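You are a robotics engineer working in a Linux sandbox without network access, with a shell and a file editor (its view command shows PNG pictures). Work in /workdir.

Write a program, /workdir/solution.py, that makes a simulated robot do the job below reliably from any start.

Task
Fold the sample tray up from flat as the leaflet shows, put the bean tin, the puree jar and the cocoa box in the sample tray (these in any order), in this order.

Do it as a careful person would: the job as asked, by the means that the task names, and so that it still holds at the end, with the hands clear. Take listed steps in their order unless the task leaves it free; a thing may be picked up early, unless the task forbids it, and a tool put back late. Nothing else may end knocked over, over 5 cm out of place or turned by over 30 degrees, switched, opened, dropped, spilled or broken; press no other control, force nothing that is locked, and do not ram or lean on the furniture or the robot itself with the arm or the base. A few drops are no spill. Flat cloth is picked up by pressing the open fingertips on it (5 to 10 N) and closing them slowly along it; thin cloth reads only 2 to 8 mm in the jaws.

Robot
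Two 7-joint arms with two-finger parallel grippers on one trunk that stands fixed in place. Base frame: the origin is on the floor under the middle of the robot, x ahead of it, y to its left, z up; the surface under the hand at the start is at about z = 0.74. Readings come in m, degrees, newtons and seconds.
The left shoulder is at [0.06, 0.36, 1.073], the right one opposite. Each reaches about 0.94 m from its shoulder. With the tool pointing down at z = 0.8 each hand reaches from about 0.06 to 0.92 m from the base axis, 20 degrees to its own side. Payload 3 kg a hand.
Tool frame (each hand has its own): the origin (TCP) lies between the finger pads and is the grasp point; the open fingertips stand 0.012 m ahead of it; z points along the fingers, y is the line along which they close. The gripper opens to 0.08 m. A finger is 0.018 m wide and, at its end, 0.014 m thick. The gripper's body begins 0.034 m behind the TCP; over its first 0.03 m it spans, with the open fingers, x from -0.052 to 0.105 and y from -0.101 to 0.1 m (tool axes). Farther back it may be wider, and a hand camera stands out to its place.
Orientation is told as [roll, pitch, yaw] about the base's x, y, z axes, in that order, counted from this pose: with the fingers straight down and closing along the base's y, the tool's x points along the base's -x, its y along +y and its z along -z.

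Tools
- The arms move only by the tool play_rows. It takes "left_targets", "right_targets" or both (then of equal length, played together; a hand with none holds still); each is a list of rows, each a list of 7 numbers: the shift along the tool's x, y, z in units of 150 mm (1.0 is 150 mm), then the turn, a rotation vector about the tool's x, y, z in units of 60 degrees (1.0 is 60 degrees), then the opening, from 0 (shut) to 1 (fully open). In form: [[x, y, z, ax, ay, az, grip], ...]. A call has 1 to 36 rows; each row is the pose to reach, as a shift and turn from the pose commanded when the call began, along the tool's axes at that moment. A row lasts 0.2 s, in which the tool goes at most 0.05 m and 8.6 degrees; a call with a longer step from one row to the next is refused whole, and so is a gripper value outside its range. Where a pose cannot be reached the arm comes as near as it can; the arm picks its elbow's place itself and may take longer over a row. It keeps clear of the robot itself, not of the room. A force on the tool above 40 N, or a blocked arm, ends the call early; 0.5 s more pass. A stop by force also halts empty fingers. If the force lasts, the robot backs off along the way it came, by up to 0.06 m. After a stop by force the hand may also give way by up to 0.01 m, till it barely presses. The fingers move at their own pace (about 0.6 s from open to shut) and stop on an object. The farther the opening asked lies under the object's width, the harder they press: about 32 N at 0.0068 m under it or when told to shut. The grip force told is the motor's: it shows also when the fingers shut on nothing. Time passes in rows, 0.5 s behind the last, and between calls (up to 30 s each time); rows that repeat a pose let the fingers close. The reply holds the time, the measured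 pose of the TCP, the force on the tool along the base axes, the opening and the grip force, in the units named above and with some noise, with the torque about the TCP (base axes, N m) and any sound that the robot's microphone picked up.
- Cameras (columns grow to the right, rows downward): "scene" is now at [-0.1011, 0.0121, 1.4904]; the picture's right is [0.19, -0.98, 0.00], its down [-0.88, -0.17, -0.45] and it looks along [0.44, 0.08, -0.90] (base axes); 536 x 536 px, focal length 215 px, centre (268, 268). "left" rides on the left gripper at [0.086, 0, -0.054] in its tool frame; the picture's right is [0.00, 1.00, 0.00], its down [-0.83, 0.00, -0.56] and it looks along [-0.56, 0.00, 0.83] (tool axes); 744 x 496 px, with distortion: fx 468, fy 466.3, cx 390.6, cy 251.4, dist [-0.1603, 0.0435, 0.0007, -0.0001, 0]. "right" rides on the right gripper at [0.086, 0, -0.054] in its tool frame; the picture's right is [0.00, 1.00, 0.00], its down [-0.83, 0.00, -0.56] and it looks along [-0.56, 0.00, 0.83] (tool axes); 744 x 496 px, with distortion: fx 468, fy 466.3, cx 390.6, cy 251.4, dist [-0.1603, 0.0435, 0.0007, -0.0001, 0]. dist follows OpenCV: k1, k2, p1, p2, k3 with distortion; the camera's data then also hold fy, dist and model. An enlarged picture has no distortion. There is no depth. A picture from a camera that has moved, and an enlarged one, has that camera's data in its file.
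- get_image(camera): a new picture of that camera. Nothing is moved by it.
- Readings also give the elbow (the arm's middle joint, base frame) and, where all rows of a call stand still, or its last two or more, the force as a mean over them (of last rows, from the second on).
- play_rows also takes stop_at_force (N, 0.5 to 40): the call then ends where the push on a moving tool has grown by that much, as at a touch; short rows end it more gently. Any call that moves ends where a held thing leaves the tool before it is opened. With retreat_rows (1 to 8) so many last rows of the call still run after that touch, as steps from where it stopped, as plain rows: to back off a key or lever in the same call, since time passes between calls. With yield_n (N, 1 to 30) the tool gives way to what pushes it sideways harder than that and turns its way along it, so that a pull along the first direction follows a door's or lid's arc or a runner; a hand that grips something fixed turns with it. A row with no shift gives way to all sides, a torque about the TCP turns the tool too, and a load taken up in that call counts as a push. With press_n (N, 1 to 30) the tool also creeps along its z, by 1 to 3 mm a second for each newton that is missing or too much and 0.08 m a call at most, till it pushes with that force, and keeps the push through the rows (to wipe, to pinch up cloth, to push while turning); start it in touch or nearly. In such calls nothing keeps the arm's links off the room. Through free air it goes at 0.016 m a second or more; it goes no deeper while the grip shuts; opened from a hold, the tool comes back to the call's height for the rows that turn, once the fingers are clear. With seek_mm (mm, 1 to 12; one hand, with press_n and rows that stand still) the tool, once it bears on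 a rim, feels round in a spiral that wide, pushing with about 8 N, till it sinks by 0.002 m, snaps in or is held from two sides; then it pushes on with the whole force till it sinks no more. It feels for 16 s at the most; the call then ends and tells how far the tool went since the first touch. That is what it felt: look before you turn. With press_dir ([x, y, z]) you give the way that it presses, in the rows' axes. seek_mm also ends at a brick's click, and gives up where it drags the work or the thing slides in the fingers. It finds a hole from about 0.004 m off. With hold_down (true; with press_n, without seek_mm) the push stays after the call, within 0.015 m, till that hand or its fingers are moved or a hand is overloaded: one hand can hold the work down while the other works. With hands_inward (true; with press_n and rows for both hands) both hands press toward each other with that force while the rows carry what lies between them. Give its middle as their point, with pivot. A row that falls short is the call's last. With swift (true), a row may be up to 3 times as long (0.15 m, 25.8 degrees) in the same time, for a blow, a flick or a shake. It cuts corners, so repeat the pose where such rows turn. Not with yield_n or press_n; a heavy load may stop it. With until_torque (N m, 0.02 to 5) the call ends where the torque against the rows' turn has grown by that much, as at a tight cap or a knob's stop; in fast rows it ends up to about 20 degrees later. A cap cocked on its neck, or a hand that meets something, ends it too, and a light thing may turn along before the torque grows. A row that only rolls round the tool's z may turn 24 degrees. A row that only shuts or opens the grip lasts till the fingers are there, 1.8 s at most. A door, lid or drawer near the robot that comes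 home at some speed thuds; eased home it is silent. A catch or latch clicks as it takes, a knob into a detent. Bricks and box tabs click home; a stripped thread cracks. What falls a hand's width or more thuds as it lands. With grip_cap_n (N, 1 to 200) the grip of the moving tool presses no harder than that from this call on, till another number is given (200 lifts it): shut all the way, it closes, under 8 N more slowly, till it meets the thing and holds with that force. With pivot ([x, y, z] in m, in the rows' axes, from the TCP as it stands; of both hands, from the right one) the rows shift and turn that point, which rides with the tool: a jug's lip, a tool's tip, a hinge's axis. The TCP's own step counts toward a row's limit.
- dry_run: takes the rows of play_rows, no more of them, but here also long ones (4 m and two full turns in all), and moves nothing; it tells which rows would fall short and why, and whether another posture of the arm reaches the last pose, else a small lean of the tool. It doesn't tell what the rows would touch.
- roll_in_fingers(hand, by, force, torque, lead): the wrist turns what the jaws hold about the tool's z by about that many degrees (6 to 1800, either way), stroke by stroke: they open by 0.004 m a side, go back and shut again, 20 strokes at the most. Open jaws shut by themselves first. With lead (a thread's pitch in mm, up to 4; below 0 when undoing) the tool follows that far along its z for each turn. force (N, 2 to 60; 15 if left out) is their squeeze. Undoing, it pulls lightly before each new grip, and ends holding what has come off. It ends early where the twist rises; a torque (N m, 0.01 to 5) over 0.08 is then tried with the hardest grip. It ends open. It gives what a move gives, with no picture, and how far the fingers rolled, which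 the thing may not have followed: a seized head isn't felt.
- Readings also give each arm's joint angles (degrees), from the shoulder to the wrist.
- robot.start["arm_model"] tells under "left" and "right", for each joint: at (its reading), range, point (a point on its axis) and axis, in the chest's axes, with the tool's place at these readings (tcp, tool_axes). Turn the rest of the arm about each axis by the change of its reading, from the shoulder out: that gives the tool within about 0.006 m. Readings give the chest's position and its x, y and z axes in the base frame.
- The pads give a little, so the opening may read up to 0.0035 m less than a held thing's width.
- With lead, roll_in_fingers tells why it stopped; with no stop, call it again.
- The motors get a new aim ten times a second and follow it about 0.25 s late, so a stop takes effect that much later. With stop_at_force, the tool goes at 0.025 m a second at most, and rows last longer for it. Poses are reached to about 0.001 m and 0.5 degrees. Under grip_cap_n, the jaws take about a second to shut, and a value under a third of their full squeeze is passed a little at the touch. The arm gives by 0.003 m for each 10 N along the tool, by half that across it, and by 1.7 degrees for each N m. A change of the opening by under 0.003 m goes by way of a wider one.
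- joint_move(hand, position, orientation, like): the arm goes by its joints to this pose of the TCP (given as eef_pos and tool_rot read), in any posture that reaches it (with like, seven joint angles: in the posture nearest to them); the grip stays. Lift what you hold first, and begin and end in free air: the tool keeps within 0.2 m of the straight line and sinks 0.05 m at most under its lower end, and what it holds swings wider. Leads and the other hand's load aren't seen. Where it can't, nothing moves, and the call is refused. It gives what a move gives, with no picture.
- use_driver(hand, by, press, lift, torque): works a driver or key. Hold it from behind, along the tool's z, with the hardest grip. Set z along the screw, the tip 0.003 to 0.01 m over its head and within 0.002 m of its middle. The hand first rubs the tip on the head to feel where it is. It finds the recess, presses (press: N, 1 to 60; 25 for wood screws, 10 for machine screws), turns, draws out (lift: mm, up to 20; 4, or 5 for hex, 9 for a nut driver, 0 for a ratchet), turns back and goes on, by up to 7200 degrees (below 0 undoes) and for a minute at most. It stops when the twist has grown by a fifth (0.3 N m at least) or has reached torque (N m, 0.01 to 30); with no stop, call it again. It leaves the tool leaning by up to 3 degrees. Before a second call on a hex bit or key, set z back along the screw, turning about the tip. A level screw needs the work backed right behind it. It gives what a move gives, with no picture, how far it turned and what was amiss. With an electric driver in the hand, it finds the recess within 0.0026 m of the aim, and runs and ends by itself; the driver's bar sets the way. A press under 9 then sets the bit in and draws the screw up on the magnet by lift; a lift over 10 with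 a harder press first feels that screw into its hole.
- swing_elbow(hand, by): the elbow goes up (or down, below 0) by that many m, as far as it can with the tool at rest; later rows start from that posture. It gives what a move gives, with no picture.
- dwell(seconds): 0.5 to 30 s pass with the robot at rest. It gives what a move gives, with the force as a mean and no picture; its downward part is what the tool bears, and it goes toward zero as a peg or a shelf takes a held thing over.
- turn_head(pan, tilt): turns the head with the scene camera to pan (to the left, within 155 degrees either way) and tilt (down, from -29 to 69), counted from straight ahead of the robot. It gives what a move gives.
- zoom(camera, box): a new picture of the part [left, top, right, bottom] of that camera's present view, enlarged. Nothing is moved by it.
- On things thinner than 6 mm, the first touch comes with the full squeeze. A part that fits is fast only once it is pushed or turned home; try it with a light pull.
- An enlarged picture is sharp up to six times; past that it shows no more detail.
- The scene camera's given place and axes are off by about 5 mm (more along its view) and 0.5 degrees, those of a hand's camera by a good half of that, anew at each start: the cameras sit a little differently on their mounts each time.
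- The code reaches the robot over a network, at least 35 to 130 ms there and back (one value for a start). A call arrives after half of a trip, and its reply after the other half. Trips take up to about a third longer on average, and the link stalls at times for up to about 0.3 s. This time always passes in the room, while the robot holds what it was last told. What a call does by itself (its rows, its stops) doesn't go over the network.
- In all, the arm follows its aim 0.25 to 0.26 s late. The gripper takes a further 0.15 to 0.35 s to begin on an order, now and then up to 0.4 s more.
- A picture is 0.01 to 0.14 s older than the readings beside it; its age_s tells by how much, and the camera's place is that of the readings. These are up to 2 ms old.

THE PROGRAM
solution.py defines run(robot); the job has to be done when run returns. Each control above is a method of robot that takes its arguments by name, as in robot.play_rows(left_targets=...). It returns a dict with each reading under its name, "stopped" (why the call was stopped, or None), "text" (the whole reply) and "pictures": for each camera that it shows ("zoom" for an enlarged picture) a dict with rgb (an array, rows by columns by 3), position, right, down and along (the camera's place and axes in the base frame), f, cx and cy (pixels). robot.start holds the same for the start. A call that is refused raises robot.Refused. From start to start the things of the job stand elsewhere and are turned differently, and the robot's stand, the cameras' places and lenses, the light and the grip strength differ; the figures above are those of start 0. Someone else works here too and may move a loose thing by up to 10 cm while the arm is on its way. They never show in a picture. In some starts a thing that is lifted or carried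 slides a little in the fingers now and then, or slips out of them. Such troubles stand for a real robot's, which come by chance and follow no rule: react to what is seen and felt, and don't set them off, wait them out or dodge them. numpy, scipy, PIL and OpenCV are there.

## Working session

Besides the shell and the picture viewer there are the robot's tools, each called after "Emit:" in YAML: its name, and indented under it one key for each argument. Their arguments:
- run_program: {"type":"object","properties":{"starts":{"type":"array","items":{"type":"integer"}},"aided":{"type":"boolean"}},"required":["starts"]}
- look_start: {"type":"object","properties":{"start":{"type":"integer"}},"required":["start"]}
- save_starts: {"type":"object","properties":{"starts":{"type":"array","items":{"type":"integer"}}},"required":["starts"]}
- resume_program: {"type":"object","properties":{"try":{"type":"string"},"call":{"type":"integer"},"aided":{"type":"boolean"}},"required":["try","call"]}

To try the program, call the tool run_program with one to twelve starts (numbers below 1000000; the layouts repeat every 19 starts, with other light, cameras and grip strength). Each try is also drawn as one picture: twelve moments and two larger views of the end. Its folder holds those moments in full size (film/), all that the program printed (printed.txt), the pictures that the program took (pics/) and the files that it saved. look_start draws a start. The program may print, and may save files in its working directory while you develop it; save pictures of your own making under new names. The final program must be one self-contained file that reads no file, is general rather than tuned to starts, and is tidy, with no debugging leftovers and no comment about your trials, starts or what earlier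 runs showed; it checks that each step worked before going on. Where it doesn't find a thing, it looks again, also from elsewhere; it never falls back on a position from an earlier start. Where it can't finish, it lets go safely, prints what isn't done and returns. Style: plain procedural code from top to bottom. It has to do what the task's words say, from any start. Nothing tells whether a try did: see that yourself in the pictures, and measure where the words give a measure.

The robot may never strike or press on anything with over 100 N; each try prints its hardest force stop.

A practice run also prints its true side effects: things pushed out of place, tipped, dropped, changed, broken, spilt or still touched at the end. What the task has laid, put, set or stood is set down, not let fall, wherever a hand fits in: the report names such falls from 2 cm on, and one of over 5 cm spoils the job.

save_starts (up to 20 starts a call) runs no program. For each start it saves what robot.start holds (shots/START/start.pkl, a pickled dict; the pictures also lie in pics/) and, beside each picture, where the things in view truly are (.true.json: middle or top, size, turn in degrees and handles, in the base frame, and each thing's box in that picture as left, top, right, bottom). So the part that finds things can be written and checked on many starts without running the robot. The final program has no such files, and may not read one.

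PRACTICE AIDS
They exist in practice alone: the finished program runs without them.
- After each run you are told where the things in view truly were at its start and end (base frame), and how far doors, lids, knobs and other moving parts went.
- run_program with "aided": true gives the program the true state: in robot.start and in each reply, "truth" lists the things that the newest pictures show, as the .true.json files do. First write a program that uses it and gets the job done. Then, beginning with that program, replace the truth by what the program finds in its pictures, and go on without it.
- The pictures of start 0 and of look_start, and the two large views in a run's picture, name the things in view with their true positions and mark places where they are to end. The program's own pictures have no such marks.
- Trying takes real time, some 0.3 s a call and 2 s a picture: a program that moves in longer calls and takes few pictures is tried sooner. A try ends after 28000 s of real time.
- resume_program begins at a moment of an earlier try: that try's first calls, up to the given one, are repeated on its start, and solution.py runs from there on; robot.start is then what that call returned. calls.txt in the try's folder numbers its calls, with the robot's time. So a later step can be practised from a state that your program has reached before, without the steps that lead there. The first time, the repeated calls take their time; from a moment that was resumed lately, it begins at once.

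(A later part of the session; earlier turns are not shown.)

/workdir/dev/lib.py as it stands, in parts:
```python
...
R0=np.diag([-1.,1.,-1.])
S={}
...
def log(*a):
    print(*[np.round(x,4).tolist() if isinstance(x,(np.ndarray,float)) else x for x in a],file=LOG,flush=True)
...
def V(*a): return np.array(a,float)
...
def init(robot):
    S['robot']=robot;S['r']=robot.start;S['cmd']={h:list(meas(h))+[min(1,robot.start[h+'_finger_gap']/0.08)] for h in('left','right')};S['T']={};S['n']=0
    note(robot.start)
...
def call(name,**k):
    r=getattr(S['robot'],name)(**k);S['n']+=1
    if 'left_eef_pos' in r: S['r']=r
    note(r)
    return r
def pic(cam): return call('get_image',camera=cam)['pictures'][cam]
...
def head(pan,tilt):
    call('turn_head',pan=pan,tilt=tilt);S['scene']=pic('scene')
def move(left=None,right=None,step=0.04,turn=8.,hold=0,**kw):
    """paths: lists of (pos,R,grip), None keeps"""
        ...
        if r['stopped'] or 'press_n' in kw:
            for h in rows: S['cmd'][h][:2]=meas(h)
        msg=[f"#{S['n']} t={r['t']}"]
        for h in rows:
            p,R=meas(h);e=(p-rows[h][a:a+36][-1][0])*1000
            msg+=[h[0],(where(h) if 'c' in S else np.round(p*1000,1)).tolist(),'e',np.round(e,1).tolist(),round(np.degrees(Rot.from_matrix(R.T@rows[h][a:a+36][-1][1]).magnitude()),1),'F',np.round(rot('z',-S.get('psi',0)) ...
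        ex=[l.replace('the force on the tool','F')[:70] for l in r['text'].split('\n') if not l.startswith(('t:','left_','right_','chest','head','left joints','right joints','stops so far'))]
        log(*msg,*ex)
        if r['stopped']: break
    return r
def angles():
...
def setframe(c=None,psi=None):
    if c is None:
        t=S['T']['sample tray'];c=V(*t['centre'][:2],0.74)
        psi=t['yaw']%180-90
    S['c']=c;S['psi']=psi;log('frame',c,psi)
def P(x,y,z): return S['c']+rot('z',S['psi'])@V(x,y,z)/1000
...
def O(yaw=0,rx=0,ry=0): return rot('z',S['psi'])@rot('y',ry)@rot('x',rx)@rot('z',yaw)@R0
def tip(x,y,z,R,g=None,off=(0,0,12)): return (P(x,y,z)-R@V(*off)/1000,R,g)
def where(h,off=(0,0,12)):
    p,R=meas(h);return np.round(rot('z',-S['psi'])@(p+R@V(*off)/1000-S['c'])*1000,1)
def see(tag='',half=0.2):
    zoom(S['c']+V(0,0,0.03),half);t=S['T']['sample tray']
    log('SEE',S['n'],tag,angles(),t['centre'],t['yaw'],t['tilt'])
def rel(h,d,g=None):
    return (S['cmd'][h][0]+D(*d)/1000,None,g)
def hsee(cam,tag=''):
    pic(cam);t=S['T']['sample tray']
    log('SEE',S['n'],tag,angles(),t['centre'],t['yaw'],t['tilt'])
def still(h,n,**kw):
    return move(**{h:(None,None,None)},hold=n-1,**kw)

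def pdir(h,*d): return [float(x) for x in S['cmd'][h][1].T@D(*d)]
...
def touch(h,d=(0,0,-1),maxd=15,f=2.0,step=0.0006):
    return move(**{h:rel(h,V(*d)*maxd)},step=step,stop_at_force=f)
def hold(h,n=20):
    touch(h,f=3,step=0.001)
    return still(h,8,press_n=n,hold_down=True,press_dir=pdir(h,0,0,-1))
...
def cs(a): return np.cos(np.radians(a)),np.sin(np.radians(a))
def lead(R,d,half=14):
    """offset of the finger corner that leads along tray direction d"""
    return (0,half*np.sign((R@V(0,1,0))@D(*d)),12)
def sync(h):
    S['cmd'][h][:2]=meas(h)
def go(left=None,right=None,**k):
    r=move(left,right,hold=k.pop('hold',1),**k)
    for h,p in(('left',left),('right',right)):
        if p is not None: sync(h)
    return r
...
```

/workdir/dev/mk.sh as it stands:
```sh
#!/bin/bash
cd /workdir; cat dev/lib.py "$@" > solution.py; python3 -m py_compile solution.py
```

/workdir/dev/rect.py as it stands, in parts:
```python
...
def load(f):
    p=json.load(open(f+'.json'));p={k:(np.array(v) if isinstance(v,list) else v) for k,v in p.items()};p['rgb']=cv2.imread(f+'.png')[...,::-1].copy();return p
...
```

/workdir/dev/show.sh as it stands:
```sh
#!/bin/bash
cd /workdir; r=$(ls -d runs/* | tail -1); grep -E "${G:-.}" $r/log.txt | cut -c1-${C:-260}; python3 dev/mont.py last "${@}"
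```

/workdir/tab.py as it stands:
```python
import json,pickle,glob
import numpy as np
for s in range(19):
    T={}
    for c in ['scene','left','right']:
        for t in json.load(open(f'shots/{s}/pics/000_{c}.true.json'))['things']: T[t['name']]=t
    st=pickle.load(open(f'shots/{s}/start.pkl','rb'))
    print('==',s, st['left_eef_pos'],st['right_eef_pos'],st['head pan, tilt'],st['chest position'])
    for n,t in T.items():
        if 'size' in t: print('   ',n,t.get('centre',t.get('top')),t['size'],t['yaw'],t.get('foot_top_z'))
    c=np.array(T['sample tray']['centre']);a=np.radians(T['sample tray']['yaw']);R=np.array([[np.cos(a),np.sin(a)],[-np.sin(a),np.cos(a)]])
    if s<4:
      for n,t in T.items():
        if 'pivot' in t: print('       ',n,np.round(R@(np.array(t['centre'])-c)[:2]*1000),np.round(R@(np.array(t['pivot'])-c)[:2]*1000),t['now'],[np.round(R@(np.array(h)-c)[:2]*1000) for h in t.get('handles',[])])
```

View /workdir/start0/pics/000_scene.png

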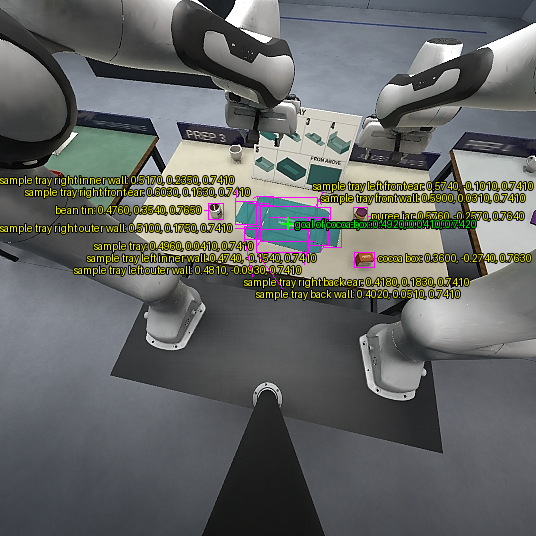

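```bash
cd /workdir; python3 tab.py; ls runs/015_start0 runs/012_start0 runs/012_start0/pics shots/0 shots/0/pics; cat dev/mont.py dev/rect.py; cat dev/e4.py; cat dev/e3.py
```

```text
== 0 [0.5233, 0.1521, 1.0758] [0.6188, -0.2426, 1.0041] [10.8, 63.5] [-0.0001, 0.0001, 1.0728]
    sample tray [0.496, 0.041, 0.741] [0.211, 0.132, 0.002] 84.0 [0.74, 0.742]
    bean tin [0.476, 0.354, 0.765] [0.051, 0.051, 0.05] 27.0 [0.74, 0.79]
    sample tray inside [0.492, 0.041, 0.742] [0.172, 0.106] 84.0 None
    puree jar [0.576, -0.257, 0.764] [0.046, 0.046, 0.049] 158.0 [0.74, 0.789]
    cocoa box [0.36, -0.274, 0.763] [0.052, 0.036, 0.046] -75.0 [0.74, 0.786]
        sample tray left front ear [-133.  -92.] [-104.  -94.] 0.0 [array([-158.,  -88.])]
        sample tray left inner wall [-196.    1.] [-168.    1.] 0.0 [array([-216.,    1.])]
        sample tray left wall top [-165.    1.] [-163.    1.] 0.0 []
        sample tray left outer wall [-135.    1.] [-106.    1.] 0.0 []
        sample tray right outer wall [135.   0.] [106.   0.] 0.0 []
        sample tray right wall top [165.  -1.] [163.   0.] 0.0 []
        sample tray right front ear [133. -94.] [102. -95.] 0.0 [array([157., -89.])]
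        sample tray right inner wall [195.  -1.] [167.  -1.] 0.0 [array([216.,  -0.])]
        sample tray right back ear [133.  92.] [104.  95.] 0.0 [array([158.,  89.])]
        sample tray front wall [ -0. -95.] [ -0. -65.] 0.0 []
        sample tray back wall [ 0. 95.] [ 0. 66.] 0.0 []
== 1 [0.6318, 0.1581, 1.0476] [0.5889, -0.2464, 0.9751] [-0.2, 61.0] [-0.0001, 0.0001, 1.073]
    sample tray [0.519, 0.003, 0.741] [0.211, 0.132, 0.002] -58.0 [0.74, 0.742]
    bean tin [0.496, 0.425, 0.765] [0.051, 0.051, 0.05] 161.0 [0.74, 0.79]
    sample tray inside [0.522, 0.005, 0.742] [0.172, 0.106] -58.0 None
    puree jar [0.513, -0.305, 0.764] [0.046, 0.046, 0.049] 155.0 [0.74, 0.789]
    cocoa box [0.407, -0.384, 0.763] [0.052, 0.036, 0.046] -166.0 [0.74, 0.786]
    leaflet [0.795, -0.048, 0.873] [0.42, 0.193, 0.265] -95.0 [0.74, 1.005]
        sample tray right inner wall [196.   0.] [168.   0.] 0.0 [array([216.,   1.])]
        sample tray right wall top [165.   0.] [163.  -0.] 0.0 []
        sample tray right front ear [133. -93.] [103. -95.] 0.0 [array([158., -89.])]
        sample tray right outer wall [134.  -0.] [106.  -0.] 0.0 []
        sample tray right back ear [133.  92.] [104.  94.] 0.0 [array([158.,  89.])]
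        sample tray left back ear [-133.   93.] [-103.   95.] 0.0 [array([-157.,   89.])]
        sample tray back wall [-0. 94.] [-0. 66.] 0.0 []
        sample tray front wall [  1. -95.] [  0. -66.] 0.0 []
        sample tray left outer wall [-134.    0.] [-105.   -0.] 0.0 []
        sample tray left wall top [-165.   -0.] [-163.    0.] 0.0 []
== 2 [0.6296, 0.122, 1.0754] [0.4915, -0.3065, 1.063] [4.8, 57.6] [0.0, 0.0001, 1.0731]
    sample tray [0.616, -0.098, 0.741] [0.211, 0.132, 0.002] -103.0 [0.74, 0.742]
    bean tin [0.512, 0.259, 0.765] [0.051, 0.051, 0.05] -135.0 [0.74, 0.79]
    sample tray inside [0.62, -0.099, 0.742] [0.172, 0.106] -103.0 None
    puree jar [0.523, -0.284, 0.766] [0.046, 0.046, 0.049] -74.0 [0.742, 0.791]
    cocoa box [0.762, -0.35, 0.763] [0.052, 0.036, 0.046] 106.0 [0.74, 0.786]
        sample tray right inner wall [196.   1.] [167.   2.] 0.0 [array([216.,   2.])]
        sample tray right front ear [133. -92.] [104. -94.] 0.0 [array([158., -88.])]
        sample tray left inner wall [-196.   -1.] [-168.   -1.] -0.0 [array([-216.,   -1.])]
        sample tray right wall top [165.   1.] [163.   2.] 0.0 []
        sample tray left wall top [-165.   -0.] [-163.   -1.] -0.0 []
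        sample tray right outer wall [134.   1.] [106.   1.] -0.0 []
        sample tray left outer wall [-134.   -0.] [-106.    0.] 0.0 []
        sample tray left front ear [-132.  -93.] [-103.  -96.] 0.0 [array([-157.,  -90.])]
        sample tray left back ear [-133.   92.] [-104.   95.] 0.0 [array([-158.,   89.])]
        sample tray right back ear [132.  94.] [103.  96.] 0.0 [array([157.,  91.])]
        sample tray front wall [  0. -94.] [ -0. -66.] 0.0 []
== 3 [0.5754, 0.169, 1.0684] [0.5981, -0.3022, 1.004] [10.1, 62.8] [-0.0, -0.0002, 1.0729]
    sample tray [0.467, -0.231, 0.741] [0.211, 0.132, 0.002] -80.0 [0.74, 0.742]
    bean tin [0.348, 0.465, 0.765] [0.051, 0.051, 0.05] 31.0 [0.74, 0.79]
    sample tray inside [0.47, -0.23, 0.742] [0.172, 0.106] -80.0 None
    puree jar [0.303, -0.216, 0.764] [0.046, 0.046, 0.049] -17.0 [0.74, 0.789]
    cocoa box [0.517, 0.074, 0.763] [0.052, 0.036, 0.046] -54.0 [0.74, 0.786]
    leaflet [0.798, 0.002, 0.873] [0.42, 0.193, 0.265] -93.0 [0.74, 1.005]
        sample tray right back ear [132.  93.] [103.  96.] 0.0 [array([157.,  89.])]
        sample tray back wall [-1. 95.] [-1. 65.] 0.0 []
        sample tray right outer wall [134.   1.] [106.   1.] 0.0 []
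        sample tray right wall top [166.   0.] [163.   1.] 0.0 []
        sample tray right inner wall [195.   1.] [168.   1.] 0.0 [array([215.,   1.])]
        sample tray right front ear [133. -92.] [104. -95.] 0.0 [array([158., -89.])]
        sample tray left back ear [-133.   92.] [-104.   94.] 0.0 [array([-158.,   88.])]
        sample tray front wall [  1. -95.] [  1. -66.] 0.0 []
        sample tray left outer wall [-134.   -2.] [-106.   -1.] 0.0 []
        sample tray left wall top [-166.   -1.] [-163.   -2.] 0.0 []
== 4 [0.5423, 0.2228, 1.0321] [0.5952, -0.2117, 0.9827] [2.8, 47.9] [-0.0002, 0.0, 1.0729]
    sample tray [0.573, 0.027, 0.741] [0.211, 0.132, 0.002] 134.0 [0.74, 0.742]
    bean tin [0.477, 0.397, 0.765] [0.051, 0.051, 0.05] -74.0 [0.74, 0.79]
    sample tray inside [0.57, 0.024, 0.742] [0.172, 0.106] 134.0 None
    puree jar [0.669, -0.321, 0.764] [0.046, 0.046, 0.049] 1.0 [0.74, 0.789]
    cocoa box [0.602, -0.24, 0.763] [0.052, 0.036, 0.046] -51.0 [0.74, 0.786]
== 5 [0.5498, 0.1012, 1.0537] [0.4955, -0.3329, 1.0592] [-7.6, 56.3] [-0.0001, 0.0, 1.073]
    sample tray [0.461, -0.065, 0.741] [0.211, 0.132, 0.002] 125.0 [0.74, 0.742]
    bean tin [0.463, 0.294, 0.765] [0.051, 0.051, 0.05] -154.0 [0.74, 0.79]
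    sample tray inside [0.458, -0.067, 0.742] [0.172, 0.106] 125.0 None
    puree jar [0.378, -0.362, 0.764] [0.046, 0.046, 0.049] 64.0 [0.74, 0.789]
    cocoa box [0.49, -0.28, 0.763] [0.052, 0.036, 0.046] -54.0 [0.74, 0.786]
== 6 [0.5126, 0.2315, 1.027] [0.5918, -0.1619, 1.0801] [15.6, 56.4] [-0.0002, -0.0001, 1.073]
    sample tray [0.439, 0.051, 0.741] [0.211, 0.132, 0.002] -125.0 [0.74, 0.742]
    bean tin [0.406, 0.418, 0.765] [0.051, 0.051, 0.05] 130.0 [0.74, 0.79]
    sample tray inside [0.443, 0.049, 0.742] [0.172, 0.106] -125.0 None
    puree jar [0.317, -0.173, 0.764] [0.046, 0.046, 0.049] 150.0 [0.74, 0.789]
    cocoa box [0.573, -0.136, 0.763] [0.052, 0.036, 0.046] 43.0 [0.74, 0.786]
    leaflet [0.802, -0.025, 0.873] [0.42, 0.193, 0.265] -94.0 [0.74, 1.005]
== 7 [0.6128, 0.3036, 1.0753] [0.639, -0.1475, 0.9836] [3.9, 53.6] [0.0, 0.0002, 1.0728]
    sample tray [0.495, 0.129, 0.741] [0.211, 0.132, 0.002] -93.0 [0.74, 0.742]
    bean tin [0.367, 0.384, 0.765] [0.051, 0.051, 0.05] -105.0 [0.74, 0.79]
    sample tray inside [0.499, 0.129, 0.742] [0.172, 0.106] -93.0 None
    puree jar [0.53, -0.154, 0.764] [0.046, 0.046, 0.049] 101.0 [0.74, 0.789]
    cocoa box [0.377, -0.363, 0.763] [0.052, 0.036, 0.046] 157.0 [0.74, 0.786]
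    leaflet [0.739, 0.073, 0.873] [0.42, 0.193, 0.265] -89.0 [0.74, 1.005]
== 8 [0.4074, 0.0522, 1.0504] [0.4158, -0.3745, 0.9833] [-6.9, 52.5] [-0.0, -0.0, 1.073]
    sample tray [0.431, -0.073, 0.741] [0.211, 0.132, 0.002] 55.0 [0.74, 0.742]
    bean tin [0.496, 0.321, 0.765] [0.051, 0.051, 0.05] 160.0 [0.74, 0.79]
    sample tray inside [0.428, -0.071, 0.742] [0.172, 0.106] 55.0 None
    puree jar [0.588, -0.433, 0.764] [0.046, 0.046, 0.049] -2.0 [0.74, 0.789]
    cocoa box [0.441, -0.465, 0.763] [0.052, 0.036, 0.046] -84.0 [0.74, 0.786]
== 9 [0.5715, 0.1592, 1.0131] [0.4751, -0.3472, 0.9764] [2.5, 55.7] [0.0001, 0.0002, 1.073]
    sample tray [0.358, -0.079, 0.741] [0.211, 0.132, 0.002] 87.0 [0.74, 0.742]
    bean tin [0.414, 0.308, 0.765] [0.051, 0.051, 0.05] -17.0 [0.74, 0.79]
    sample tray inside [0.354, -0.078, 0.742] [0.172, 0.106] 87.0 None
    puree jar [0.555, -0.297, 0.764] [0.046, 0.046, 0.049] -79.0 [0.74, 0.789]
    cocoa box [0.579, -0.381, 0.763] [0.052, 0.036, 0.046] 123.0 [0.74, 0.786]
    leaflet [0.753, -0.086, 0.873] [0.42, 0.193, 0.265] -92.0 [0.74, 1.005]
== 10 [0.6251, 0.2708, 1.0318] [0.6164, -0.1864, 0.9893] [2.2, 44.6] [-0.0001, -0.0001, 1.0731]
    sample tray [0.526, 0.138, 0.741] [0.211, 0.132, 0.002] -111.0 [0.74, 0.742]
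    bean tin [0.362, 0.355, 0.765] [0.051, 0.051, 0.05] 42.0 [0.74, 0.79]
    sample tray inside [0.53, 0.136, 0.742] [0.172, 0.106] -111.0 None
    puree jar [0.489, -0.357, 0.764] [0.046, 0.046, 0.049] 104.0 [0.74, 0.789]
    cocoa box [0.527, -0.197, 0.763] [0.052, 0.036, 0.046] 127.0 [0.74, 0.786]
    leaflet [0.803, 0.082, 0.873] [0.42, 0.193, 0.265] -85.0 [0.74, 1.005]
== 11 [0.4798, 0.0713, 1.0288] [0.481, -0.3751, 1.0169] [-5.8, 51.1] [-0.0001, 0.0001, 1.073]
    sample tray [0.428, -0.052, 0.741] [0.211, 0.132, 0.002] -68.0 [0.74, 0.742]
    bean tin [0.382, 0.252, 0.765] [0.051, 0.051, 0.05] 163.0 [0.74, 0.79]
    sample tray inside [0.432, -0.051, 0.742] [0.172, 0.106] -68.0 None
    puree jar [0.579, -0.343, 0.764] [0.046, 0.046, 0.049] -89.0 [0.74, 0.789]
    cocoa box [0.406, -0.348, 0.763] [0.052, 0.036, 0.046] -90.0 [0.74, 0.786]
== 12 [0.4587, 0.2771, 0.9911] [0.4793, -0.0749, 1.0506] [15.1, 57.8] [-0.0002, -0.0001, 1.073]
    sample tray [0.377, 0.101, 0.741] [0.211, 0.132, 0.002] -115.0 [0.74, 0.742]
    bean tin [0.361, 0.552, 0.765] [0.051, 0.051, 0.05] -158.0 [0.74, 0.79]
    sample tray inside [0.381, 0.099, 0.742] [0.172, 0.106] -115.0 None
    puree jar [0.581, -0.111, 0.764] [0.046, 0.046, 0.049] 69.0 [0.74, 0.789]
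    cocoa box [0.552, -0.237, 0.763] [0.052, 0.036, 0.046] 139.0 [0.74, 0.786]
== 13 [0.6219, 0.2926, 1.0593] [0.5047, -0.2323, 1.0446] [1.1, 36.5] [-0.0001, -0.0002, 1.073]
    sample tray [0.695, 0.114, 0.741] [0.211, 0.132, 0.002] -122.0 [0.74, 0.742]
    bean tin [0.614, 0.408, 0.765] [0.051, 0.051, 0.05] 163.0 [0.74, 0.79]
    sample tray inside [0.699, 0.112, 0.742] [0.172, 0.106] -122.0 None
    puree jar [0.714, -0.269, 0.764] [0.046, 0.046, 0.049] 4.0 [0.74, 0.789]
    cocoa box [0.623, -0.42, 0.763] [0.052, 0.036, 0.046] 169.0 [0.74, 0.786]
== 14 [0.6182, 0.1395, 1.0369] [0.4693, -0.306, 1.0595] [1.8, 52.5] [0.0001, -0.0001, 1.073]
    sample tray [0.44, -0.136, 0.741] [0.211, 0.132, 0.002] -118.0 [0.74, 0.742]
    bean tin [0.483, 0.3, 0.765] [0.051, 0.051, 0.05] -62.0 [0.74, 0.79]
    sample tray inside [0.444, -0.137, 0.742] [0.172, 0.106] -118.0 None
    puree jar [0.641, -0.202, 0.764] [0.046, 0.046, 0.049] -48.0 [0.74, 0.789]
    cocoa box [0.633, -0.317, 0.763] [0.052, 0.036, 0.046] -119.0 [0.74, 0.786]
    leaflet [0.808, -0.04, 0.873] [0.42, 0.193, 0.265] -84.0 [0.74, 1.005]
== 15 [0.6087, 0.1872, 1.0115] [0.4838, -0.3231, 1.0161] [3.9, 46.4] [0.0, 0.0, 1.0731]
    sample tray [0.69, -0.022, 0.741] [0.211, 0.132, 0.002] -87.0 [0.74, 0.742]
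    bean tin [0.536, 0.259, 0.765] [0.051, 0.051, 0.05] 103.0 [0.74, 0.79]
    sample tray inside [0.694, -0.022, 0.742] [0.172, 0.106] -87.0 None
    puree jar [0.6, -0.26, 0.764] [0.046, 0.046, 0.049] -75.0 [0.74, 0.789]
    cocoa box [0.755, -0.298, 0.763] [0.052, 0.036, 0.046] -19.0 [0.74, 0.786]
== 16 [0.4866, 0.1637, 0.9825] [0.6148, -0.3042, 1.0264] [2.9, 52.7] [-0.0003, 0.0001, 1.0729]
    sample tray [0.379, 0.025, 0.741] [0.211, 0.132, 0.002] -118.0 [0.74, 0.742]
    bean tin [0.603, 0.456, 0.765] [0.051, 0.051, 0.05] -162.0 [0.74, 0.79]
    sample tray inside [0.382, 0.023, 0.742] [0.172, 0.106] -118.0 None
    puree jar [0.376, -0.235, 0.764] [0.046, 0.046, 0.049] -19.0 [0.74, 0.789]
    cocoa box [0.467, -0.286, 0.763] [0.052, 0.036, 0.046] 123.0 [0.74, 0.786]
    leaflet [0.706, 0.098, 0.873] [0.42, 0.193, 0.265] -102.0 [0.74, 1.005]
== 17 [0.5469, 0.117, 1.0181] [0.5687, -0.4006, 1.0005] [0.8, 54.9] [0.0001, -0.0001, 1.0729]
    sample tray [0.371, -0.018, 0.741] [0.211, 0.132, 0.002] -73.0 [0.74, 0.742]
    bean tin [0.483, 0.367, 0.765] [0.051, 0.051, 0.05] -99.0 [0.74, 0.79]
    sample tray inside [0.374, -0.017, 0.742] [0.172, 0.106] -73.0 None
    puree jar [0.37, -0.446, 0.764] [0.046, 0.046, 0.049] -91.0 [0.74, 0.789]
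    cocoa box [0.625, -0.191, 0.763] [0.052, 0.036, 0.046] -2.0 [0.74, 0.786]
    leaflet [0.797, -0.031, 0.873] [0.42, 0.193, 0.265] -92.0 [0.74, 1.005]
== 18 [0.5865, 0.3527, 1.066] [0.6707, -0.1919, 0.9998] [9.6, 54.9] [0.0002, 0.0002, 1.073]
    sample tray [0.468, 0.157, 0.741] [0.211, 0.132, 0.002] -108.0 [0.74, 0.742]
    bean tin [0.628, 0.451, 0.765] [0.051, 0.051, 0.05] 137.0 [0.74, 0.79]
    sample tray inside [0.472, 0.156, 0.742] [0.172, 0.106] -108.0 None
    puree jar [0.543, -0.155, 0.764] [0.046, 0.046, 0.049] -148.0 [0.74, 0.789]
    cocoa box [0.58, -0.276, 0.763] [0.052, 0.036, 0.046] 145.0 [0.74, 0.786]
    leaflet [0.873, -0.017, 0.873] [0.42, 0.193, 0.265] -86.0 [0.74, 1.005]
runs/012_start0:
calls.txt
film.png
log.txt
printed.txt
solution.py

runs/015_start0:
calls.txt
film
film.png
log.txt
pics
printed.txt
solution.py

shots/0:
pics
start.pkl

shots/0/pics:
000_left.json
000_left.png
000_left.true.json
000_right.json
000_right.png
000_right.true.json
000_scene.json
000_scene.png
000_scene.true.json
import sys,glob,os
from PIL import Image,ImageDraw
run=sys.argv[1]
if run=='last': run=sorted(glob.glob('/workdir/runs/*'))[-1]
else: run=glob.glob(f'/workdir/runs/{run}*')[0]
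pat=sys.argv[2] if len(sys.argv)>2 else 'zoom'
w=int(sys.argv[3]) if len(sys.argv)>3 else 400
cols=int(sys.argv[4]) if len(sys.argv)>4 else 4
lo=int(sys.argv[5]) if len(sys.argv)>5 else 1
hi=int(sys.argv[6]) if len(sys.argv)>6 else 9999
fs=[f for f in sorted(glob.glob(run+'/pics/*.png')) if any(p in os.path.basename(f) for p in pat.split(',')) and lo<=int(os.path.basename(f).split('_')[0])<=hi]
ims=[Image.open(f) for f in fs]
ims=[i.resize((w,int(w*i.height/i.width)),Image.LANCZOS) for i in ims]
h=max(i.height for i in ims)
W=Image.new('RGB',(w*min(cols,len(ims)),h*((len(ims)+cols-1)//cols)))
for k,(f,i) in enumerate(zip(fs,ims)):
    ImageDraw.Draw(i).text((3,3),os.path.basename(f)[:-4],fill=(255,255,0)); W.paste(i,(w*(k%cols),h*(k//cols)))
W.save('/tmp/a.png');print(run,len(ims),W.size)
import json,sys,cv2,numpy as np
def load(f):
    p=json.load(open(f+'.json'));p={k:(np.array(v) if isinstance(v,list) else v) for k,v in p.items()};p['rgb']=cv2.imread(f+'.png')[...,::-1].copy();return p
def proj(p,X):
    d=X-p['position'];z=d@p['along'];x=d@p['right']/z;y=d@p['down']/z
    if 'dist' in p:
        k1,k2,p1,p2,k3=p['dist'];r=x*x+y*y;g=1+k1*r+k2*r*r+k3*r**3
        x,y=x*g+2*p1*x*y+p2*(r+2*x*x),y*g+p1*(r+2*y*y)+2*p2*x*y
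    return np.stack([p['cx']+p['f']*x,p['cy']+p.get('fy',p['f'])*y],-1)
if __name__=='__main__':
    p=load('runs/004_start9/pics/006_zoom');print({k:v for k,v in p.items() if k!='rgb'})
    a=np.radians(87.1);eu=np.array([np.cos(a),np.sin(a),0]);ev=np.array([-np.sin(a),np.cos(a),0])
    k=3
    u,v=np.meshgrid(np.arange(-240*k,240*k)/k/1000,np.arange(-135*k,135*k)/k/1000)
    X=np.array([0.358,-0.079,0.742])+u[...,None]*eu+v[...,None]*ev
    m=proj(p,X).astype('f4');im=cv2.remap(p['rgb'],m[...,0],m[...,1],cv2.INTER_CUBIC)
    for t in range(-240,240,10):
        cv2.line(im,((t+240)*k,0),((t+240)*k,14 if t%50 else 30),(255,0,0));
        if t%50==0: cv2.putText(im,str(t),((t+240)*k,42),0,.4,(255,0,0))
    for t in range(-130,135,10): cv2.line(im,(0,(t+135)*k),(14 if t%50 else 30,(t+135)*k),(255,0,0))
    cv2.imwrite('/tmp/a.png',im[...,::-1])
def run(robot):
    resumed(robot,(0.5,0.04),-5.3,1,0)
    RR=O(90);off=lead(RR,(1,0,0));y=-86;hx=-66.5
    def pt(x,z): return tip(x,y,z,RR,0,off)
    def arc(a):
        if a<90: return pt(hx-57*cs(a)[0],57*cs(a)[1]-12)
        return pt(hx-45*cs(a)[0]-1,45*cs(a)[1]+1)
    a0=36
    move(right=pt(-120,42));move(right=pt(-120,24))
    for a1,dw in ((105,0),(120,0),(135,0),(135,5),(135,30),(135,0),(145,0),(155,0),(165,0)):
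        move(right=[arc(a) for a in np.linspace(a0,a1,15)])
        if dw: call('dwell',seconds=dw)
        hsee('left',a1);pk=angles()
        if a1>140: pic('right')
        move(right=[arc(a) for a in np.linspace(a1,a0,10)[1:]])
        hsee('left','rel');log('RES',dw,pk[:60],'->',angles()[:60])
    call('dwell',seconds=30);hsee('right','rel30');log('RES',angles())
def run(robot):
    init(robot);setframe();head(0,50)
    RR=O(90)
    move(left=tip(10,50,150,O(-90),1),right=tip(-150,-60,100,RR,0))
    RL=O(-180)
    go(left=tip(8,48,40,RL,1),right=tip(-140,-85,30,RR,0))
    go(left=tip(8,48,5,RL,1),right=tip(-140,-85,4,RR,0))
    hold('left',22)
    touch('right')
    touch('right',(1,0,0),f=4,step=0.0004)
    still('right',6,press_n=7,press_dir=pdir('right',1,0,0))
    off=lead(RR,(1,0,0))
    x,y,z=where('right',off);L=57;hx=x+L;log('edge',x,y,z)
    def pt(x,z): return tip(x,y,z,RR,0,off)
    def arc(a,r): return pt(hx-r*cs(a)[0],z+r*cs(a)[1])
    move(right=[arc(a,L-0.04*a) for a in np.arange(2,49,2)])
    hsee('left',48)
    if 'bw=0' in angles() or 'bw=-0' in angles(): return
    Z=42
    move(right=pt(hx-25,Z),step=0.002)
    hsee('left',65)
    for dx in (-12,0,8,16,24):
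        move(right=pt(hx+dx,Z),step=0.003,hold=1)
        r=call('dwell',seconds=3);log('F',F('right'))
        hsee('left',dx)
        move(right=pt(hx+dx-32,Z),step=0.008)
        hsee('left','rel')
    call('dwell',seconds=30);hsee('left','rel30')
    call('dwell',seconds=30);hsee('right','rel60')ls: cannot access 'runs/012_start0/pics': No such file or directory
```

```bash
cd /workdir; cut -c1-200 runs/015_start0/log.txt | head -34; echo; cut -c1-200 runs/012_start0/log.txt | head -30
```

```text
frame [0.496, 0.041, 0.74] -6
#3 t=4.3 l [-0.0, 48.0, 40.0] e [-0.0, -0.0, 0.0] 0.4 F [-0.2, -0.2, -0.4] g 0.0798 r [-151.2, -199.3, 119.5] e [-1.1, 0.8, -0.5] 0.1 F [0.2, 0.4, 0.6] g 0.0
#4 t=5.3 l [-0.2, 48.2, 6.2] e [-0.2, 0.3, 1.2] 0.4 F [-0.5, -0.4, 0.2] g 0.0798
#5 t=6.9 l [-0.0, 48.4, 2.5] e [0.2, 0.2, 11.3] 0.1 F [-0.1, -0.4, 0.6] g 0.0798 stopped in row 5 (left hand): F changed by as much as was asked; the c
#6 t=8.7 l [0.1, 48.4, 2.2] e [0.1, -0.1, -0.3] 0.2 F [-3.3, 1.3, 6.7] g 0.0798
#7 t=10.9 l [-27.9, 47.8, 2.2] e [1.9, -0.7, 0.0] 0.2 F [3.3, 0.4, 7.4] g 0.0798
#8 t=11.8 l [-30.8, 47.7, 2.6] e [-2.8, 0.2, -3.6] 0.3 F [-1.0, 0.5, 0.1] g 0.0798
SEE 9  bw=0 fw=0 lbe=0 lfe=0 liw=0 low=-0 lwt=0 rbe=0 rfe=0 riw=-0 row=0 rwt=-0 [0.478, 0.042, 0.741] 85.0 0
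frame [0.478, 0.042, 0.74] -5.0
#10 t=13.0 l [-11.6, 48.7, 2.7] e [0.3, -0.1, 15.1] 0.2 F [-0.4, -0.0, 0.4] g 0.0798 stopped in row 2 (left hand): F changed by as much as was asked; the c
#11 t=15.1 l [-11.4, 48.7, 2.3] e [0.1, -0.1, -0.4] 0.2 F [-5.7, 3.0, 20.0] g 0.0798
#12 t=16.5 r [-140.8, -84.2, 73.2] e [1.3, 0.7, -1.8] 0.2 F [0.0, -0.2, 0.2] g 0.0
#13 t=17.7 r [-142.7, -84.0, 21.0] e [-0.6, 1.0, 1.0] 0.3 F [0.4, -0.1, 0.4] g 0.0
#14 t=18.7 r [-142.1, -86.1, 4.9] e [-0.2, -1.1, 0.9] 0.4 F [-0.2, -1.0, 0.4] g 0.0
#15 t=21.1 r [-143.3, -86.0, 0.2] e [-1.2, 0.2, 10.3] 0.0 F [-0.2, -0.1, 0.7] g 0.0 stopped in row 9 (right hand): F changed by as much as was asked; the 
#16 t=24.8 r [-137.7, -86.7, 0.6] e [-8.6, 0.0, 0.4] 0.0 F [0.0, 0.6, 0.3] g 0.0 stopped in row 16 (right hand): F changed by as much as was asked; the
#17 t=26.6 r [-133.0, -87.4, 0.7] e [4.6, -1.1, 0.1] 0.3 F [-5.2, -3.4, 2.4] g 0.0
shift 4.0 0.0
#18 t=32.0 r [-115.2, -83.6, 41.5] e [1.7, 1.2, -0.1] 0.4 F [0.0, -0.2, -0.2] g 0.0
#19 t=34.2 r [-92.7, -83.9, 42.0] e [1.4, 1.0, 0.0] 0.4 F [0.1, -0.2, -0.7] g 0.0
SEE 20 mid bw=0 fw=0 lbe=0 lfe=0 liw=0 low=0 lwt=0 rbe=0 rfe=0 riw=-0 row=0 rwt=-0 [0.482, 0.041, 0.741] 85.0 0
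#21 t=38.0 r [-44.6, -84.5, 26.3] e [-2.3, 0.6, 2.1] 1.5 F [-10.0, 0.3, 5.1] g 0.0
SEE 23 peak bw=0 fw=0 lbe=0 lfe=0 liw=-0 low=0 lwt=0 rbe=0 rfe=0 riw=-0 row=0 rwt=-0 [0.483, 0.041, 0.741] 86.0 0
#24 t=52.9 r [-96.2, -85.6, 43.9] e [0.1, -0.6, 0.6] 0.3 F [-0.8, 0.5, -0.6] g 0.0
#25 t=53.7 r [-98.5, -85.9, 74.1] e [0.4, -1.0, -0.9] 0.3 F [0.8, 0.2, -0.5] g 0.0
SEE 26 rel bw=0 fw=0 lbe=0 lfe=0 liw=-0 low=0 lwt=0 rbe=0 rfe=0 riw=-0 row=0 rwt=-0 [0.483, 0.041, 0.741] 85.0 0
#27 t=55.0 r [-32.1, -86.0, 74.5] e [-173.6, 14.1, -0.5] 2.1 F [-5.5, 0.4, 0.3] g 0.0 stopped in row 4 (left hand): F passed its limit at 40 N (the readings
#28 t=56.0 r [-22.2, -82.8, 73.0] e [-163.4, 16.3, 53.0] 2.8 F [-1.0, -0.8, 0.6] g 0.0142 stopped in row 2 (right hand): F passed its limit at 40 N (the reading
#29 t=57.0 r [-10.1, -80.1, 71.2] e [-151.4, 17.9, 67.2] 4.6 F [0.4, -0.1, 0.1] g 0.0001 stopped in row 2 (right hand): F passed its limit at 42 N (the reading
#30 t=58.1 r [-10.4, -79.8, 71.0] e [-0.2, 0.3, 14.8] 0.2 F [-0.7, 0.0, 0.2] g 0.0001 stopped in row 3 (right hand): F changed by as much as was asked (hand
#31 t=65.8 r [-24.0, -79.9, 71.6] e [0.6, -0.1, 0.6] 0.1 F [0.6, 0.6, 0.0] g 0.0001
#32 t=66.8 r [-24.8, -80.0, 71.3] e [0.5, -0.2, 0.3] 0.1 F [-0.5, 0.9, -0.7] g 0.0001
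#33 t=68.6 r [-38.7, -79.1, 71.6] e [-13.3, 1.9, 0.6] 0.0 F [-0.1, 0.8, 0.2] g 0.0001
shift -175.7 0.0

frame [0.496, 0.041, 0.74] -6.0
#3 t=4.8 l [10.5, 49.4, 150.7] e [0.4, -0.7, 0.7] 0.1 F [-0.0, -0.5, -0.2] g 0.0798 r [-151.4, -59.0, 99.0] e [-1.4, 1.2, -1.0] 0.3 F [-0.0, 0.4, 0.7] g 0.0
#4 t=8.0 l [8.6, 48.1, 39.1] e [0.6, -0.0, -0.9] 0.2 F [-0.5, -0.4, 0.2] g 0.0798 r [-140.4, -85.1, 30.3] e [-0.5, -0.1, 0.3] 0.3 F [-0.0, -0.9, 1.1] g 0.0
#5 t=9.0 l [6.2, 49.0, 5.2] e [-1.7, 1.2, 0.2] 0.1 F [-0.2, -0.8, -0.6] g 0.0798 r [-139.6, -86.0, 4.5] e [0.3, -1.0, 0.5] 0.4 F [-0.3, -0.7, 0.2] g 0.0
#6 t=10.7 l [6.8, 48.3, 2.2] e [0.5, -0.8, 12.0] 0.0 F [0.4, -0.6, 0.1] g 0.0798 stopped in row 5 (left hand): F changed by as much as was asked; the c
#7 t=12.8 l [7.1, 48.0, 2.0] e [0.3, -0.3, -0.2] 0.1 F [-7.4, 2.8, 23.1] g 0.0798
#8 t=15.6 r [-140.5, -85.9, 0.5] e [-0.9, 0.2, 11.0] 0.1 F [0.0, -0.2, 0.6] g 0.0 stopped in row 11 (right hand): F changed by as much as was asked; the
#9 t=19.6 r [-135.1, -86.7, 0.7] e [-8.8, 0.2, 0.2] 0.0 F [0.5, 0.7, -0.5] g 0.0 stopped in row 17 (right hand): F changed by as much as was asked; the
#10 t=21.3 r [-132.7, -86.9, 0.8] e [2.4, -0.5, 0.1] 0.2 F [-5.9, -1.4, 1.0] g 0.0
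edge -118.7 -86.9 0.8
#11 t=26.7 r [-112.4, -86.8, 42.2] e [0.1, 0.2, 0.5] 0.3 F [-8.5, -4.5, 4.4] g 0.0
SEE 12 48 bw=47 fw=0 lbe=0 lfe=0 liw=-0 low=0 lwt=-0 rbe=0 rfe=0 riw=-0 row=0 rwt=-0 [0.5, 0.04, 0.741] 85.0 0
#13 t=28.6 r [-100.2, -85.0, 43.9] e [0.6, 1.8, 1.9] 0.5 F [-6.0, 0.1, 5.5] g 0.0
SEE 14 65 bw=62 fw=0 lbe=0 lfe=0 liw=-0 low=0 lwt=-0 rbe=0 rfe=0 riw=-0 row=0 rwt=-0 [0.5, 0.041, 0.741] 85.0 0
#15 t=30.5 r [-85.3, -85.3, 42.6] e [2.5, 1.4, 0.6] 0.5 F [-2.0, 1.0, 2.7] g 0.0
F [-2.0255, 1.0943, 1.7]
SEE 17 -12 bw=79 fw=0 lbe=0 lfe=0 liw=-0 low=0 lwt=-0 rbe=0 rfe=0 riw=-0 row=0 rwt=-0 [0.5, 0.04, 0.741] 85.0 0
#18 t=35.5 r [-116.5, -86.2, 41.6] e [3.1, 0.3, -0.4] 0.5 F [-0.0, 0.4, 0.3] g 0.0
SEE 19 rel bw=43 fw=0 lbe=0 lfe=0 liw=-0 low=0 lwt=-0 rbe=0 rfe=0 riw=-0 row=0 rwt=-0 [0.5, 0.04, 0.741] 85.0 0
#20 t=39.4 r [-73.6, -85.7, 42.7] e [2.2, 0.9, 0.7] 0.4 F [-0.2, -0.2, -0.7] g 0.0
F [-0.1257, -0.7171, 0.6]
SEE 22 0 bw=43 fw=0 lbe=0 lfe=0 liw=-0 low=0 lwt=-0 rbe=0 rfe=0 riw=-0 row=0 rwt=-0 [0.5, 0.04, 0.741] 85.0 0
#23 t=44.5 r [-105.2, -85.8, 41.8] e [2.5, 0.9, -0.2] 0.5 F [-0.6, 0.1, -0.1] g 0.0
SEE 24 rel bw=43 fw=0 lbe=0 lfe=0 liw=-0 low=0 lwt=-0 rbe=0 rfe=0 riw=-0 row=0 rwt=-0 [0.5, 0.04, 0.741] 85.0 0
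#25 t=48.1 r [-65.3, -85.0, 42.0] e [2.5, 1.6, 0.0] 0.4 F [0.3, 0.4, -0.9] g 0.0
F [-0.0995, -0.0105, -0.3]
SEE 27 8 bw=43 fw=0 lbe=0 lfe=0 liw=-0 low=0 lwt=-0 rbe=0 rfe=0 riw=-0 row=0 rwt=-0 [0.5, 0.04, 0.741] 85.0 0
#28 t=53.2 r [-97.6, -85.9, 42.5] e [2.1, 0.8, 0.5] 0.5 F [-0.8, 0.3, 0.9] g 0.0
SEE 29 rel bw=43 fw=0 lbe=0 lfe=0 liw=-0 low=0 lwt=-0 rbe=0 rfe=0 riw=-0 row=0 rwt=-0 [0.5, 0.04, 0.741] 85.0 0
#30 t=56.9 r [-57.4, -86.3, 42.4] e [2.3, 0.4, 0.4] 0.4 F [0.3, 0.5, 0.6] g 0.0
```

```bash
cd /workdir; python3 -c "
import json
t=json.load(open('shots/0/pics/000_scene.true.json'))
t=t['things'] if isinstance(t,dict) else t
for x in t:
    if 'left' in x['name'] or x['name'] in('sample tray','front wall'): print(x)
"; head -c 1500 runs/015_start0/calls.txt
```

```text
{'name': 'sample tray', 'centre': [0.496, 0.041, 0.741], 'size': [0.211, 0.132, 0.002], 'yaw': 84.0, 'tilt': 0, 'foot_top_z': [0.74, 0.742], 'box': [260, 206, 315, 241]}
{'name': 'sample tray left front ear', 'centre': [0.574, -0.101, 0.741], 'handles': [[0.567, -0.125, 0.741]], 'moves': 'turns', 'axis': [-0.99, 0.11, 0.0], 'pivot': [0.579, -0.072, 0.741], 'now': 0.0, 'shut_open': [90.0, 0.0], 'box': [315, 207, 330, 219]}
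{'name': 'sample tray left inner wall', 'centre': [0.474, -0.154, 0.741], 'handles': [[0.472, -0.174, 0.741]], 'moves': 'turns', 'axis': [-0.99, 0.11, 0.0], 'pivot': [0.477, -0.126, 0.741], 'now': 0.0, 'shut_open': [90.0, 0.0], 'box': [323, 221, 341, 247]}
{'name': 'sample tray left wall top', 'centre': [0.478, -0.123, 0.741], 'moves': 'turns', 'axis': [-0.99, 0.11, 0.0], 'pivot': [0.478, -0.121, 0.741], 'now': 0.0, 'shut_open': [90.0, 0.0]}
{'name': 'sample tray left outer wall', 'centre': [0.481, -0.093, 0.741], 'moves': 'turns', 'axis': [-0.99, 0.11, 0.0], 'pivot': [0.484, -0.064, 0.741], 'now': 0.0, 'shut_open': [90.0, 0.0], 'box': [308, 217, 328, 245]}
1 1.2 s turn_head
2 1.3 s get_image
3 4.3 s play_rows
4 5.3 s play_rows
5 6.9 s play_rows
6 8.7 s play_rows
7 10.9 s play_rows
8 11.8 s play_rows
9 11.9 s get_image
10 13.0 s play_rows
11 15.1 s play_rows
12 16.5 s play_rows
13 17.7 s play_rows
14 18.7 s play_rows
15 21.1 s play_rows
16 24.8 s play_rows
17 26.6 s play_rows
18 32.0 s play_rows
19 34.2 s play_rows
20 34.2 s get_image
21 38.0 s play_rows
22 50.6 s dwell
23 50.7 s get_image
24 52.9 s play_rows
25 53.7 s play_rows
26 53.8 s get_image
27 55.0 s play_rows
28 56.0 s play_rows
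29 57.0 s play_rows
30 58.1 s play_rows
31 65.8 s play_rows
32 66.8 s play_rows
33 68.6 s play_rows
34 74.0 s play_rows
35 79.6 s play_rows
36 79.7 s get_image
37 83.5 s play_rows
38 96.0 s dwell
39 96.1 s get_image
40 98.3 s play_rows
41 99.1 s play_rows
42 99.2 s get_image
43 100.8 s play_rows
44 100.9 s get_image
45 101.0 s zoom
```

```bash
cd /workdir; python3 - <<'E'
s=open('dev/lib.py').read()
s=s.replace("        if r['stopped']: break\n","        if r['stopped'] and ('stop_at_force' not in kw or 'limit' in str(r['stopped'])): raise Abort(r['stopped'])\n        if r['stopped']: break\n")
s=s.replace("S={}\n","S={}\nclass Abort(Exception): pass\n",1)
s+='''
def truthframe():
    t=S['T']['sample tray'];c=V(*t['centre'][:2],0.74);psi=t['yaw']%180-90
    try:
        d=np.array(S['T']['sample tray left outer wall']['pivot'])-S['T']['sample tray right outer wall']['pivot']
        q=np.degrees(np.arctan2(d[1],d[0]))%180-90
        if abs(q-psi)<1: psi=(q+psi)/2
    except KeyError: pass
    setframe(c,psi)
def mv(h,p,**k): return move(**{h:p},**k)
def gg(h,p,**k): return go(**{h:p},**k)
def shift(dx,dy): S['c']=P(dx,dy,0);log('shift',float(dx),float(dy))
def dwell(s): return call('dwell',seconds=s)
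def run(robot):
    try: main(robot)
    except Abort as e:
        log('ABORT',e);pic('left');pic('right');see()
'''
open('dev/lib.py','w').write(s)
E
cat > dev/e6.py <<'E'
def longwall(sx):
    h='right';R=O(90);d=(-sx,0,0);off=lead(R,d);y=-32
    def pt(x,z,y=y): return tip(sx*x,y,z,R,0,off)
    mv(h,[pt(130,90,-90),pt(130,20)]);gg(h,pt(128,4))
    touch(h);touch(h,d,f=3,step=0.0006)
    x,_,z=where(h,off);shift(x-sx*123,0)
    mv(h,[(None,None,None)]*3+[pt(66+57*cs(a)[0],z+57*cs(a)[1]) for a in np.arange(3,31,3)],press_n=5,press_dir=pdir(h,*d))
    log('corner',where(h,off))
    mv(h,[pt(66+(57-0.05*a)*cs(a)[0],z+(55-0.05*a)*cs(a)[1]) for a in np.arange(34,51,4)]+[pt(80,42,-62)],step=0.006)
    hsee('left','mid')
    mv(h,[pt(67+45*cs(a)[0],1+45*cs(a)[1],-62) for a in np.linspace(90,147,12)])
    dwell(12);hsee('left','peak')
    mv(h,[pt(67+45*cs(a)[0],1+45*cs(a)[1],-62) for a in np.linspace(147,70,8)]+[pt(85,90,-90)])
    sync(h);hsee('right','rel')
def main(robot):
    init(robot);truthframe();head(0,50)
    go(left=tip(0,0,40,O(0),1),right=tip(-150,-200,120,O(90),0))
    go(left=tip(0,0,5,O(0),1));touch('left',f=2,step=0.001)
    still('left',3,press_n=4)
    mv('left',(S['cmd']['left'][0]+V(-0.04,-0.04,0),R0,None),step=0.012,press_n=4)
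    gg('left',rel('left',(0,0,20)));hsee('left');truthframe()
    mv('left',tip(0,100,20,O(0),1));go(left=tip(0,100,5,O(0),1))
    hold('left',25)
    longwall(-1);longwall(1)
    go(right=tip(0,-200,120,O(90),0),left=rel('left',(0,0,100)));hsee('left');truthframe()
    see()
E
dev/mk.sh dev/e6.py
```

```text
(no output)
```

Emit:
run_program:
  starts: [0]
  aided: true

```text
start 0: the program ran to its end; ended at 9 s after 10 calls; force stops 1, the hardest at 40 N; side effects: sample tray is still touched; picture: runs/016_start0/film.png
truly, at the start (base frame, m): sample tray middle [0.496, 0.041, 0.741], turned 84.0 degrees; bean tin middle [0.476, 0.354, 0.765], turned 27.0 degrees; sample tray inside top [0.492, 0.041, 0.742], turned 84.0 degrees; puree jar middle [0.576, -0.257, 0.764], turned 158.0 degrees; cocoa box middle [0.36, -0.274, 0.763], turned -75.0 degrees; sample tray left front ear middle [0.574, -0.101, 0.741], turned to 0.0 degrees (shut 90.0, open 0.0); sample tray left inner wall middle [0.474, -0.154, 0.741], turned to 0.0 degrees (shut 90.0, open 0.0); sample tray left wall top middle [0.478, -0.123, 0.741], turned to 0.0 degrees (shut 90.0, open 0.0); sample tray left outer wall middle [0.481, -0.093, 0.741], turned to 0.0 degrees (shut 90.0, open 0.0); sample tray right outer wall middle [0.51, 0.175, 0.741], turned to 0.0 degrees (shut 90.0, open 0.0); sample tray right wall top middle [0.514, 0.205, 0.741], turned to 0.0 degrees (shut 90.0, open 0.0); sample tray right front ear middle [0.603, 0.163, 0.741], turned to 0.0 degrees (shut 90.0, open 0.0); sample tray right inner wall middle [0.517, 0.235, 0.741], turned to 0.0 degrees (shut 90.0, open 0.0); sample tray right back ear middle [0.418, 0.183, 0.741], turned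 to 0.0 degrees (shut 90.0, open 0.0); sample tray front wall middle [0.59, 0.031, 0.741], turned to 0.0 degrees (shut 90.0, open 0.0); sample tray back wall middle [0.402, 0.051, 0.741], turned to 0.0 degrees (shut 90.0, open 0.0)
truly, at the end (base frame, m): sample tray middle [0.495, 0.039, 0.741], turned 84.0 degrees; bean tin middle [0.476, 0.354, 0.765], turned 27.0 degrees; sample tray inside top [0.491, 0.039, 0.742], turned 84.0 degrees; cocoa box middle [0.36, -0.274, 0.763], turned -75.0 degrees; sample tray back wall middle [0.401, 0.049, 0.741], turned to 0.0 degrees (shut 90.0, open 0.0); sample tray front wall middle [0.589, 0.028, 0.741], turned to 0.0 degrees (shut 90.0, open 0.0); sample tray left outer wall middle [0.48, -0.095, 0.741], turned to 0.0 degrees (shut 90.0, open 0.0); sample tray right outer wall middle [0.509, 0.172, 0.741], turned to 0.0 degrees (shut 90.0, open 0.0); sample tray left back ear middle [0.388, -0.084, 0.741], turned to 0.0 degrees (shut 90.0, open 0.0); sample tray left wall top middle [0.477, -0.126, 0.741], turned to -0.0 degrees (shut 90.0, open 0.0); sample tray left front ear middle [0.573, -0.103, 0.741], turned to 0.0 degrees (shut 90.0, open 0.0); sample tray right back ear middle [0.416, 0.181, 0.741], turned to 0.0 degrees (shut 90.0, open 0.0); sample tray right wall top middle [0.512, 0.203, 0.741], turned to -0.0 degrees (shut 90.0, open 0.0); sample tray right front ear middle [0.601, 0.161, 0.741], turned to 0.0 degrees (shut 90.0, open 0.0); sample tray left inner wall middle [0.474, -0.156, 0.741], turned to -0.0 degrees (shut 90.0, open 0.0); sample tray right inner wall middle [0.516, 0.233, 0.741], turned to -0.0 degrees (shut 90.0, open 0.0)
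truly, parts that move: sample tray left front ear turns from 90 (shut) to 0 (open) degrees: 0 at the start, 0 to 0 on the way, 0 at the end; sample tray left inner wall turns from 90 (shut) to 0 (open) degrees: 0 at the start, 0 to 0 on the way, -0 at the end; sample tray left wall top turns from 90 (shut) to 0 (open) degrees: 0 at the start, 0 to 0 on the way, -0 at the end; sample tray left outer wall turns from 90 (shut) to 0 (open) degrees: 0 at the start, 0 to 0 on the way, 0 at the end; sample tray right outer wall turns from 90 (shut) to 0 (open) degrees: 0 at the start, 0 to 0 on the way, 0 at the end; sample tray right wall top turns from 90 (shut) to 0 (open) degrees: 0 at the start, 0 to 0 on the way, -0 at the end; sample tray right front ear turns from 90 (shut) to 0 (open) degrees: 0 at the start, 0 to 0 on the way, 0 at the end; sample tray right inner wall turns from 90 (shut) to 0 (open) degrees: 0 at the start, 0 to 0 on the way, -0 at the end
```

```bash
cd /workdir; C=170 dev/show.sh left,right,zoom 400 4
```

```text
frame [0.496, 0.041, 0.74] -6.1252
#3 t=4.3 l [-0.2, -0.7, 40.6] e [-0.3, -0.7, 0.6] 0.3 F [-0.3, -0.2, -0.4] g 0.0798 r [-151.5, -199.5, 119.0] e [-1.4, 0.7, -1.0] 0.2 F [0.0, 0.5, 0.6] g 0.0
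#4 t=5.3 l [-0.2, 2.0, 5.1] e [0.0, 2.0, 0.1] 0.3 F [-0.5, -0.4, 0.3] g 0.0798
#5 t=6.8 l [0.6, 1.0, 2.3] e [0.7, -1.1, 12.2] 0.1 F [0.6, -0.4, -0.2] g 0.0798 stopped in row 5 (left hand): F changed by as much as was asked; the c
#6 t=8.0 l [0.6, 0.8, 2.2] e [0.0, -0.2, -0.1] 0.1 F [-2.4, 1.1, 4.0] g 0.0797
#7 t=9.2 l [-10.6, -13.4, 2.3] e [27.4, 27.1, 0.1] 4.6 F [-0.5, 0.2, 0.5] g 0.0798 stopped in row 3 (left hand): F passed its limit at 40 N (the readings
ABORT stopped in row 3 (left hand): the force on the tool passed its limit at 40 N (the readings are from after the stop); the commanded pose is now the measured one
SEE 10  bw=0 fw=0 lbe=0 lfe=0 liw=-0 low=0 lwt=-0 rbe=0 rfe=0 riw=-0 row=0 rwt=-0 [0.495, 0.039, 0.741] 84.0 0
/workdir/runs/016_start0 3 (1200, 400)
```

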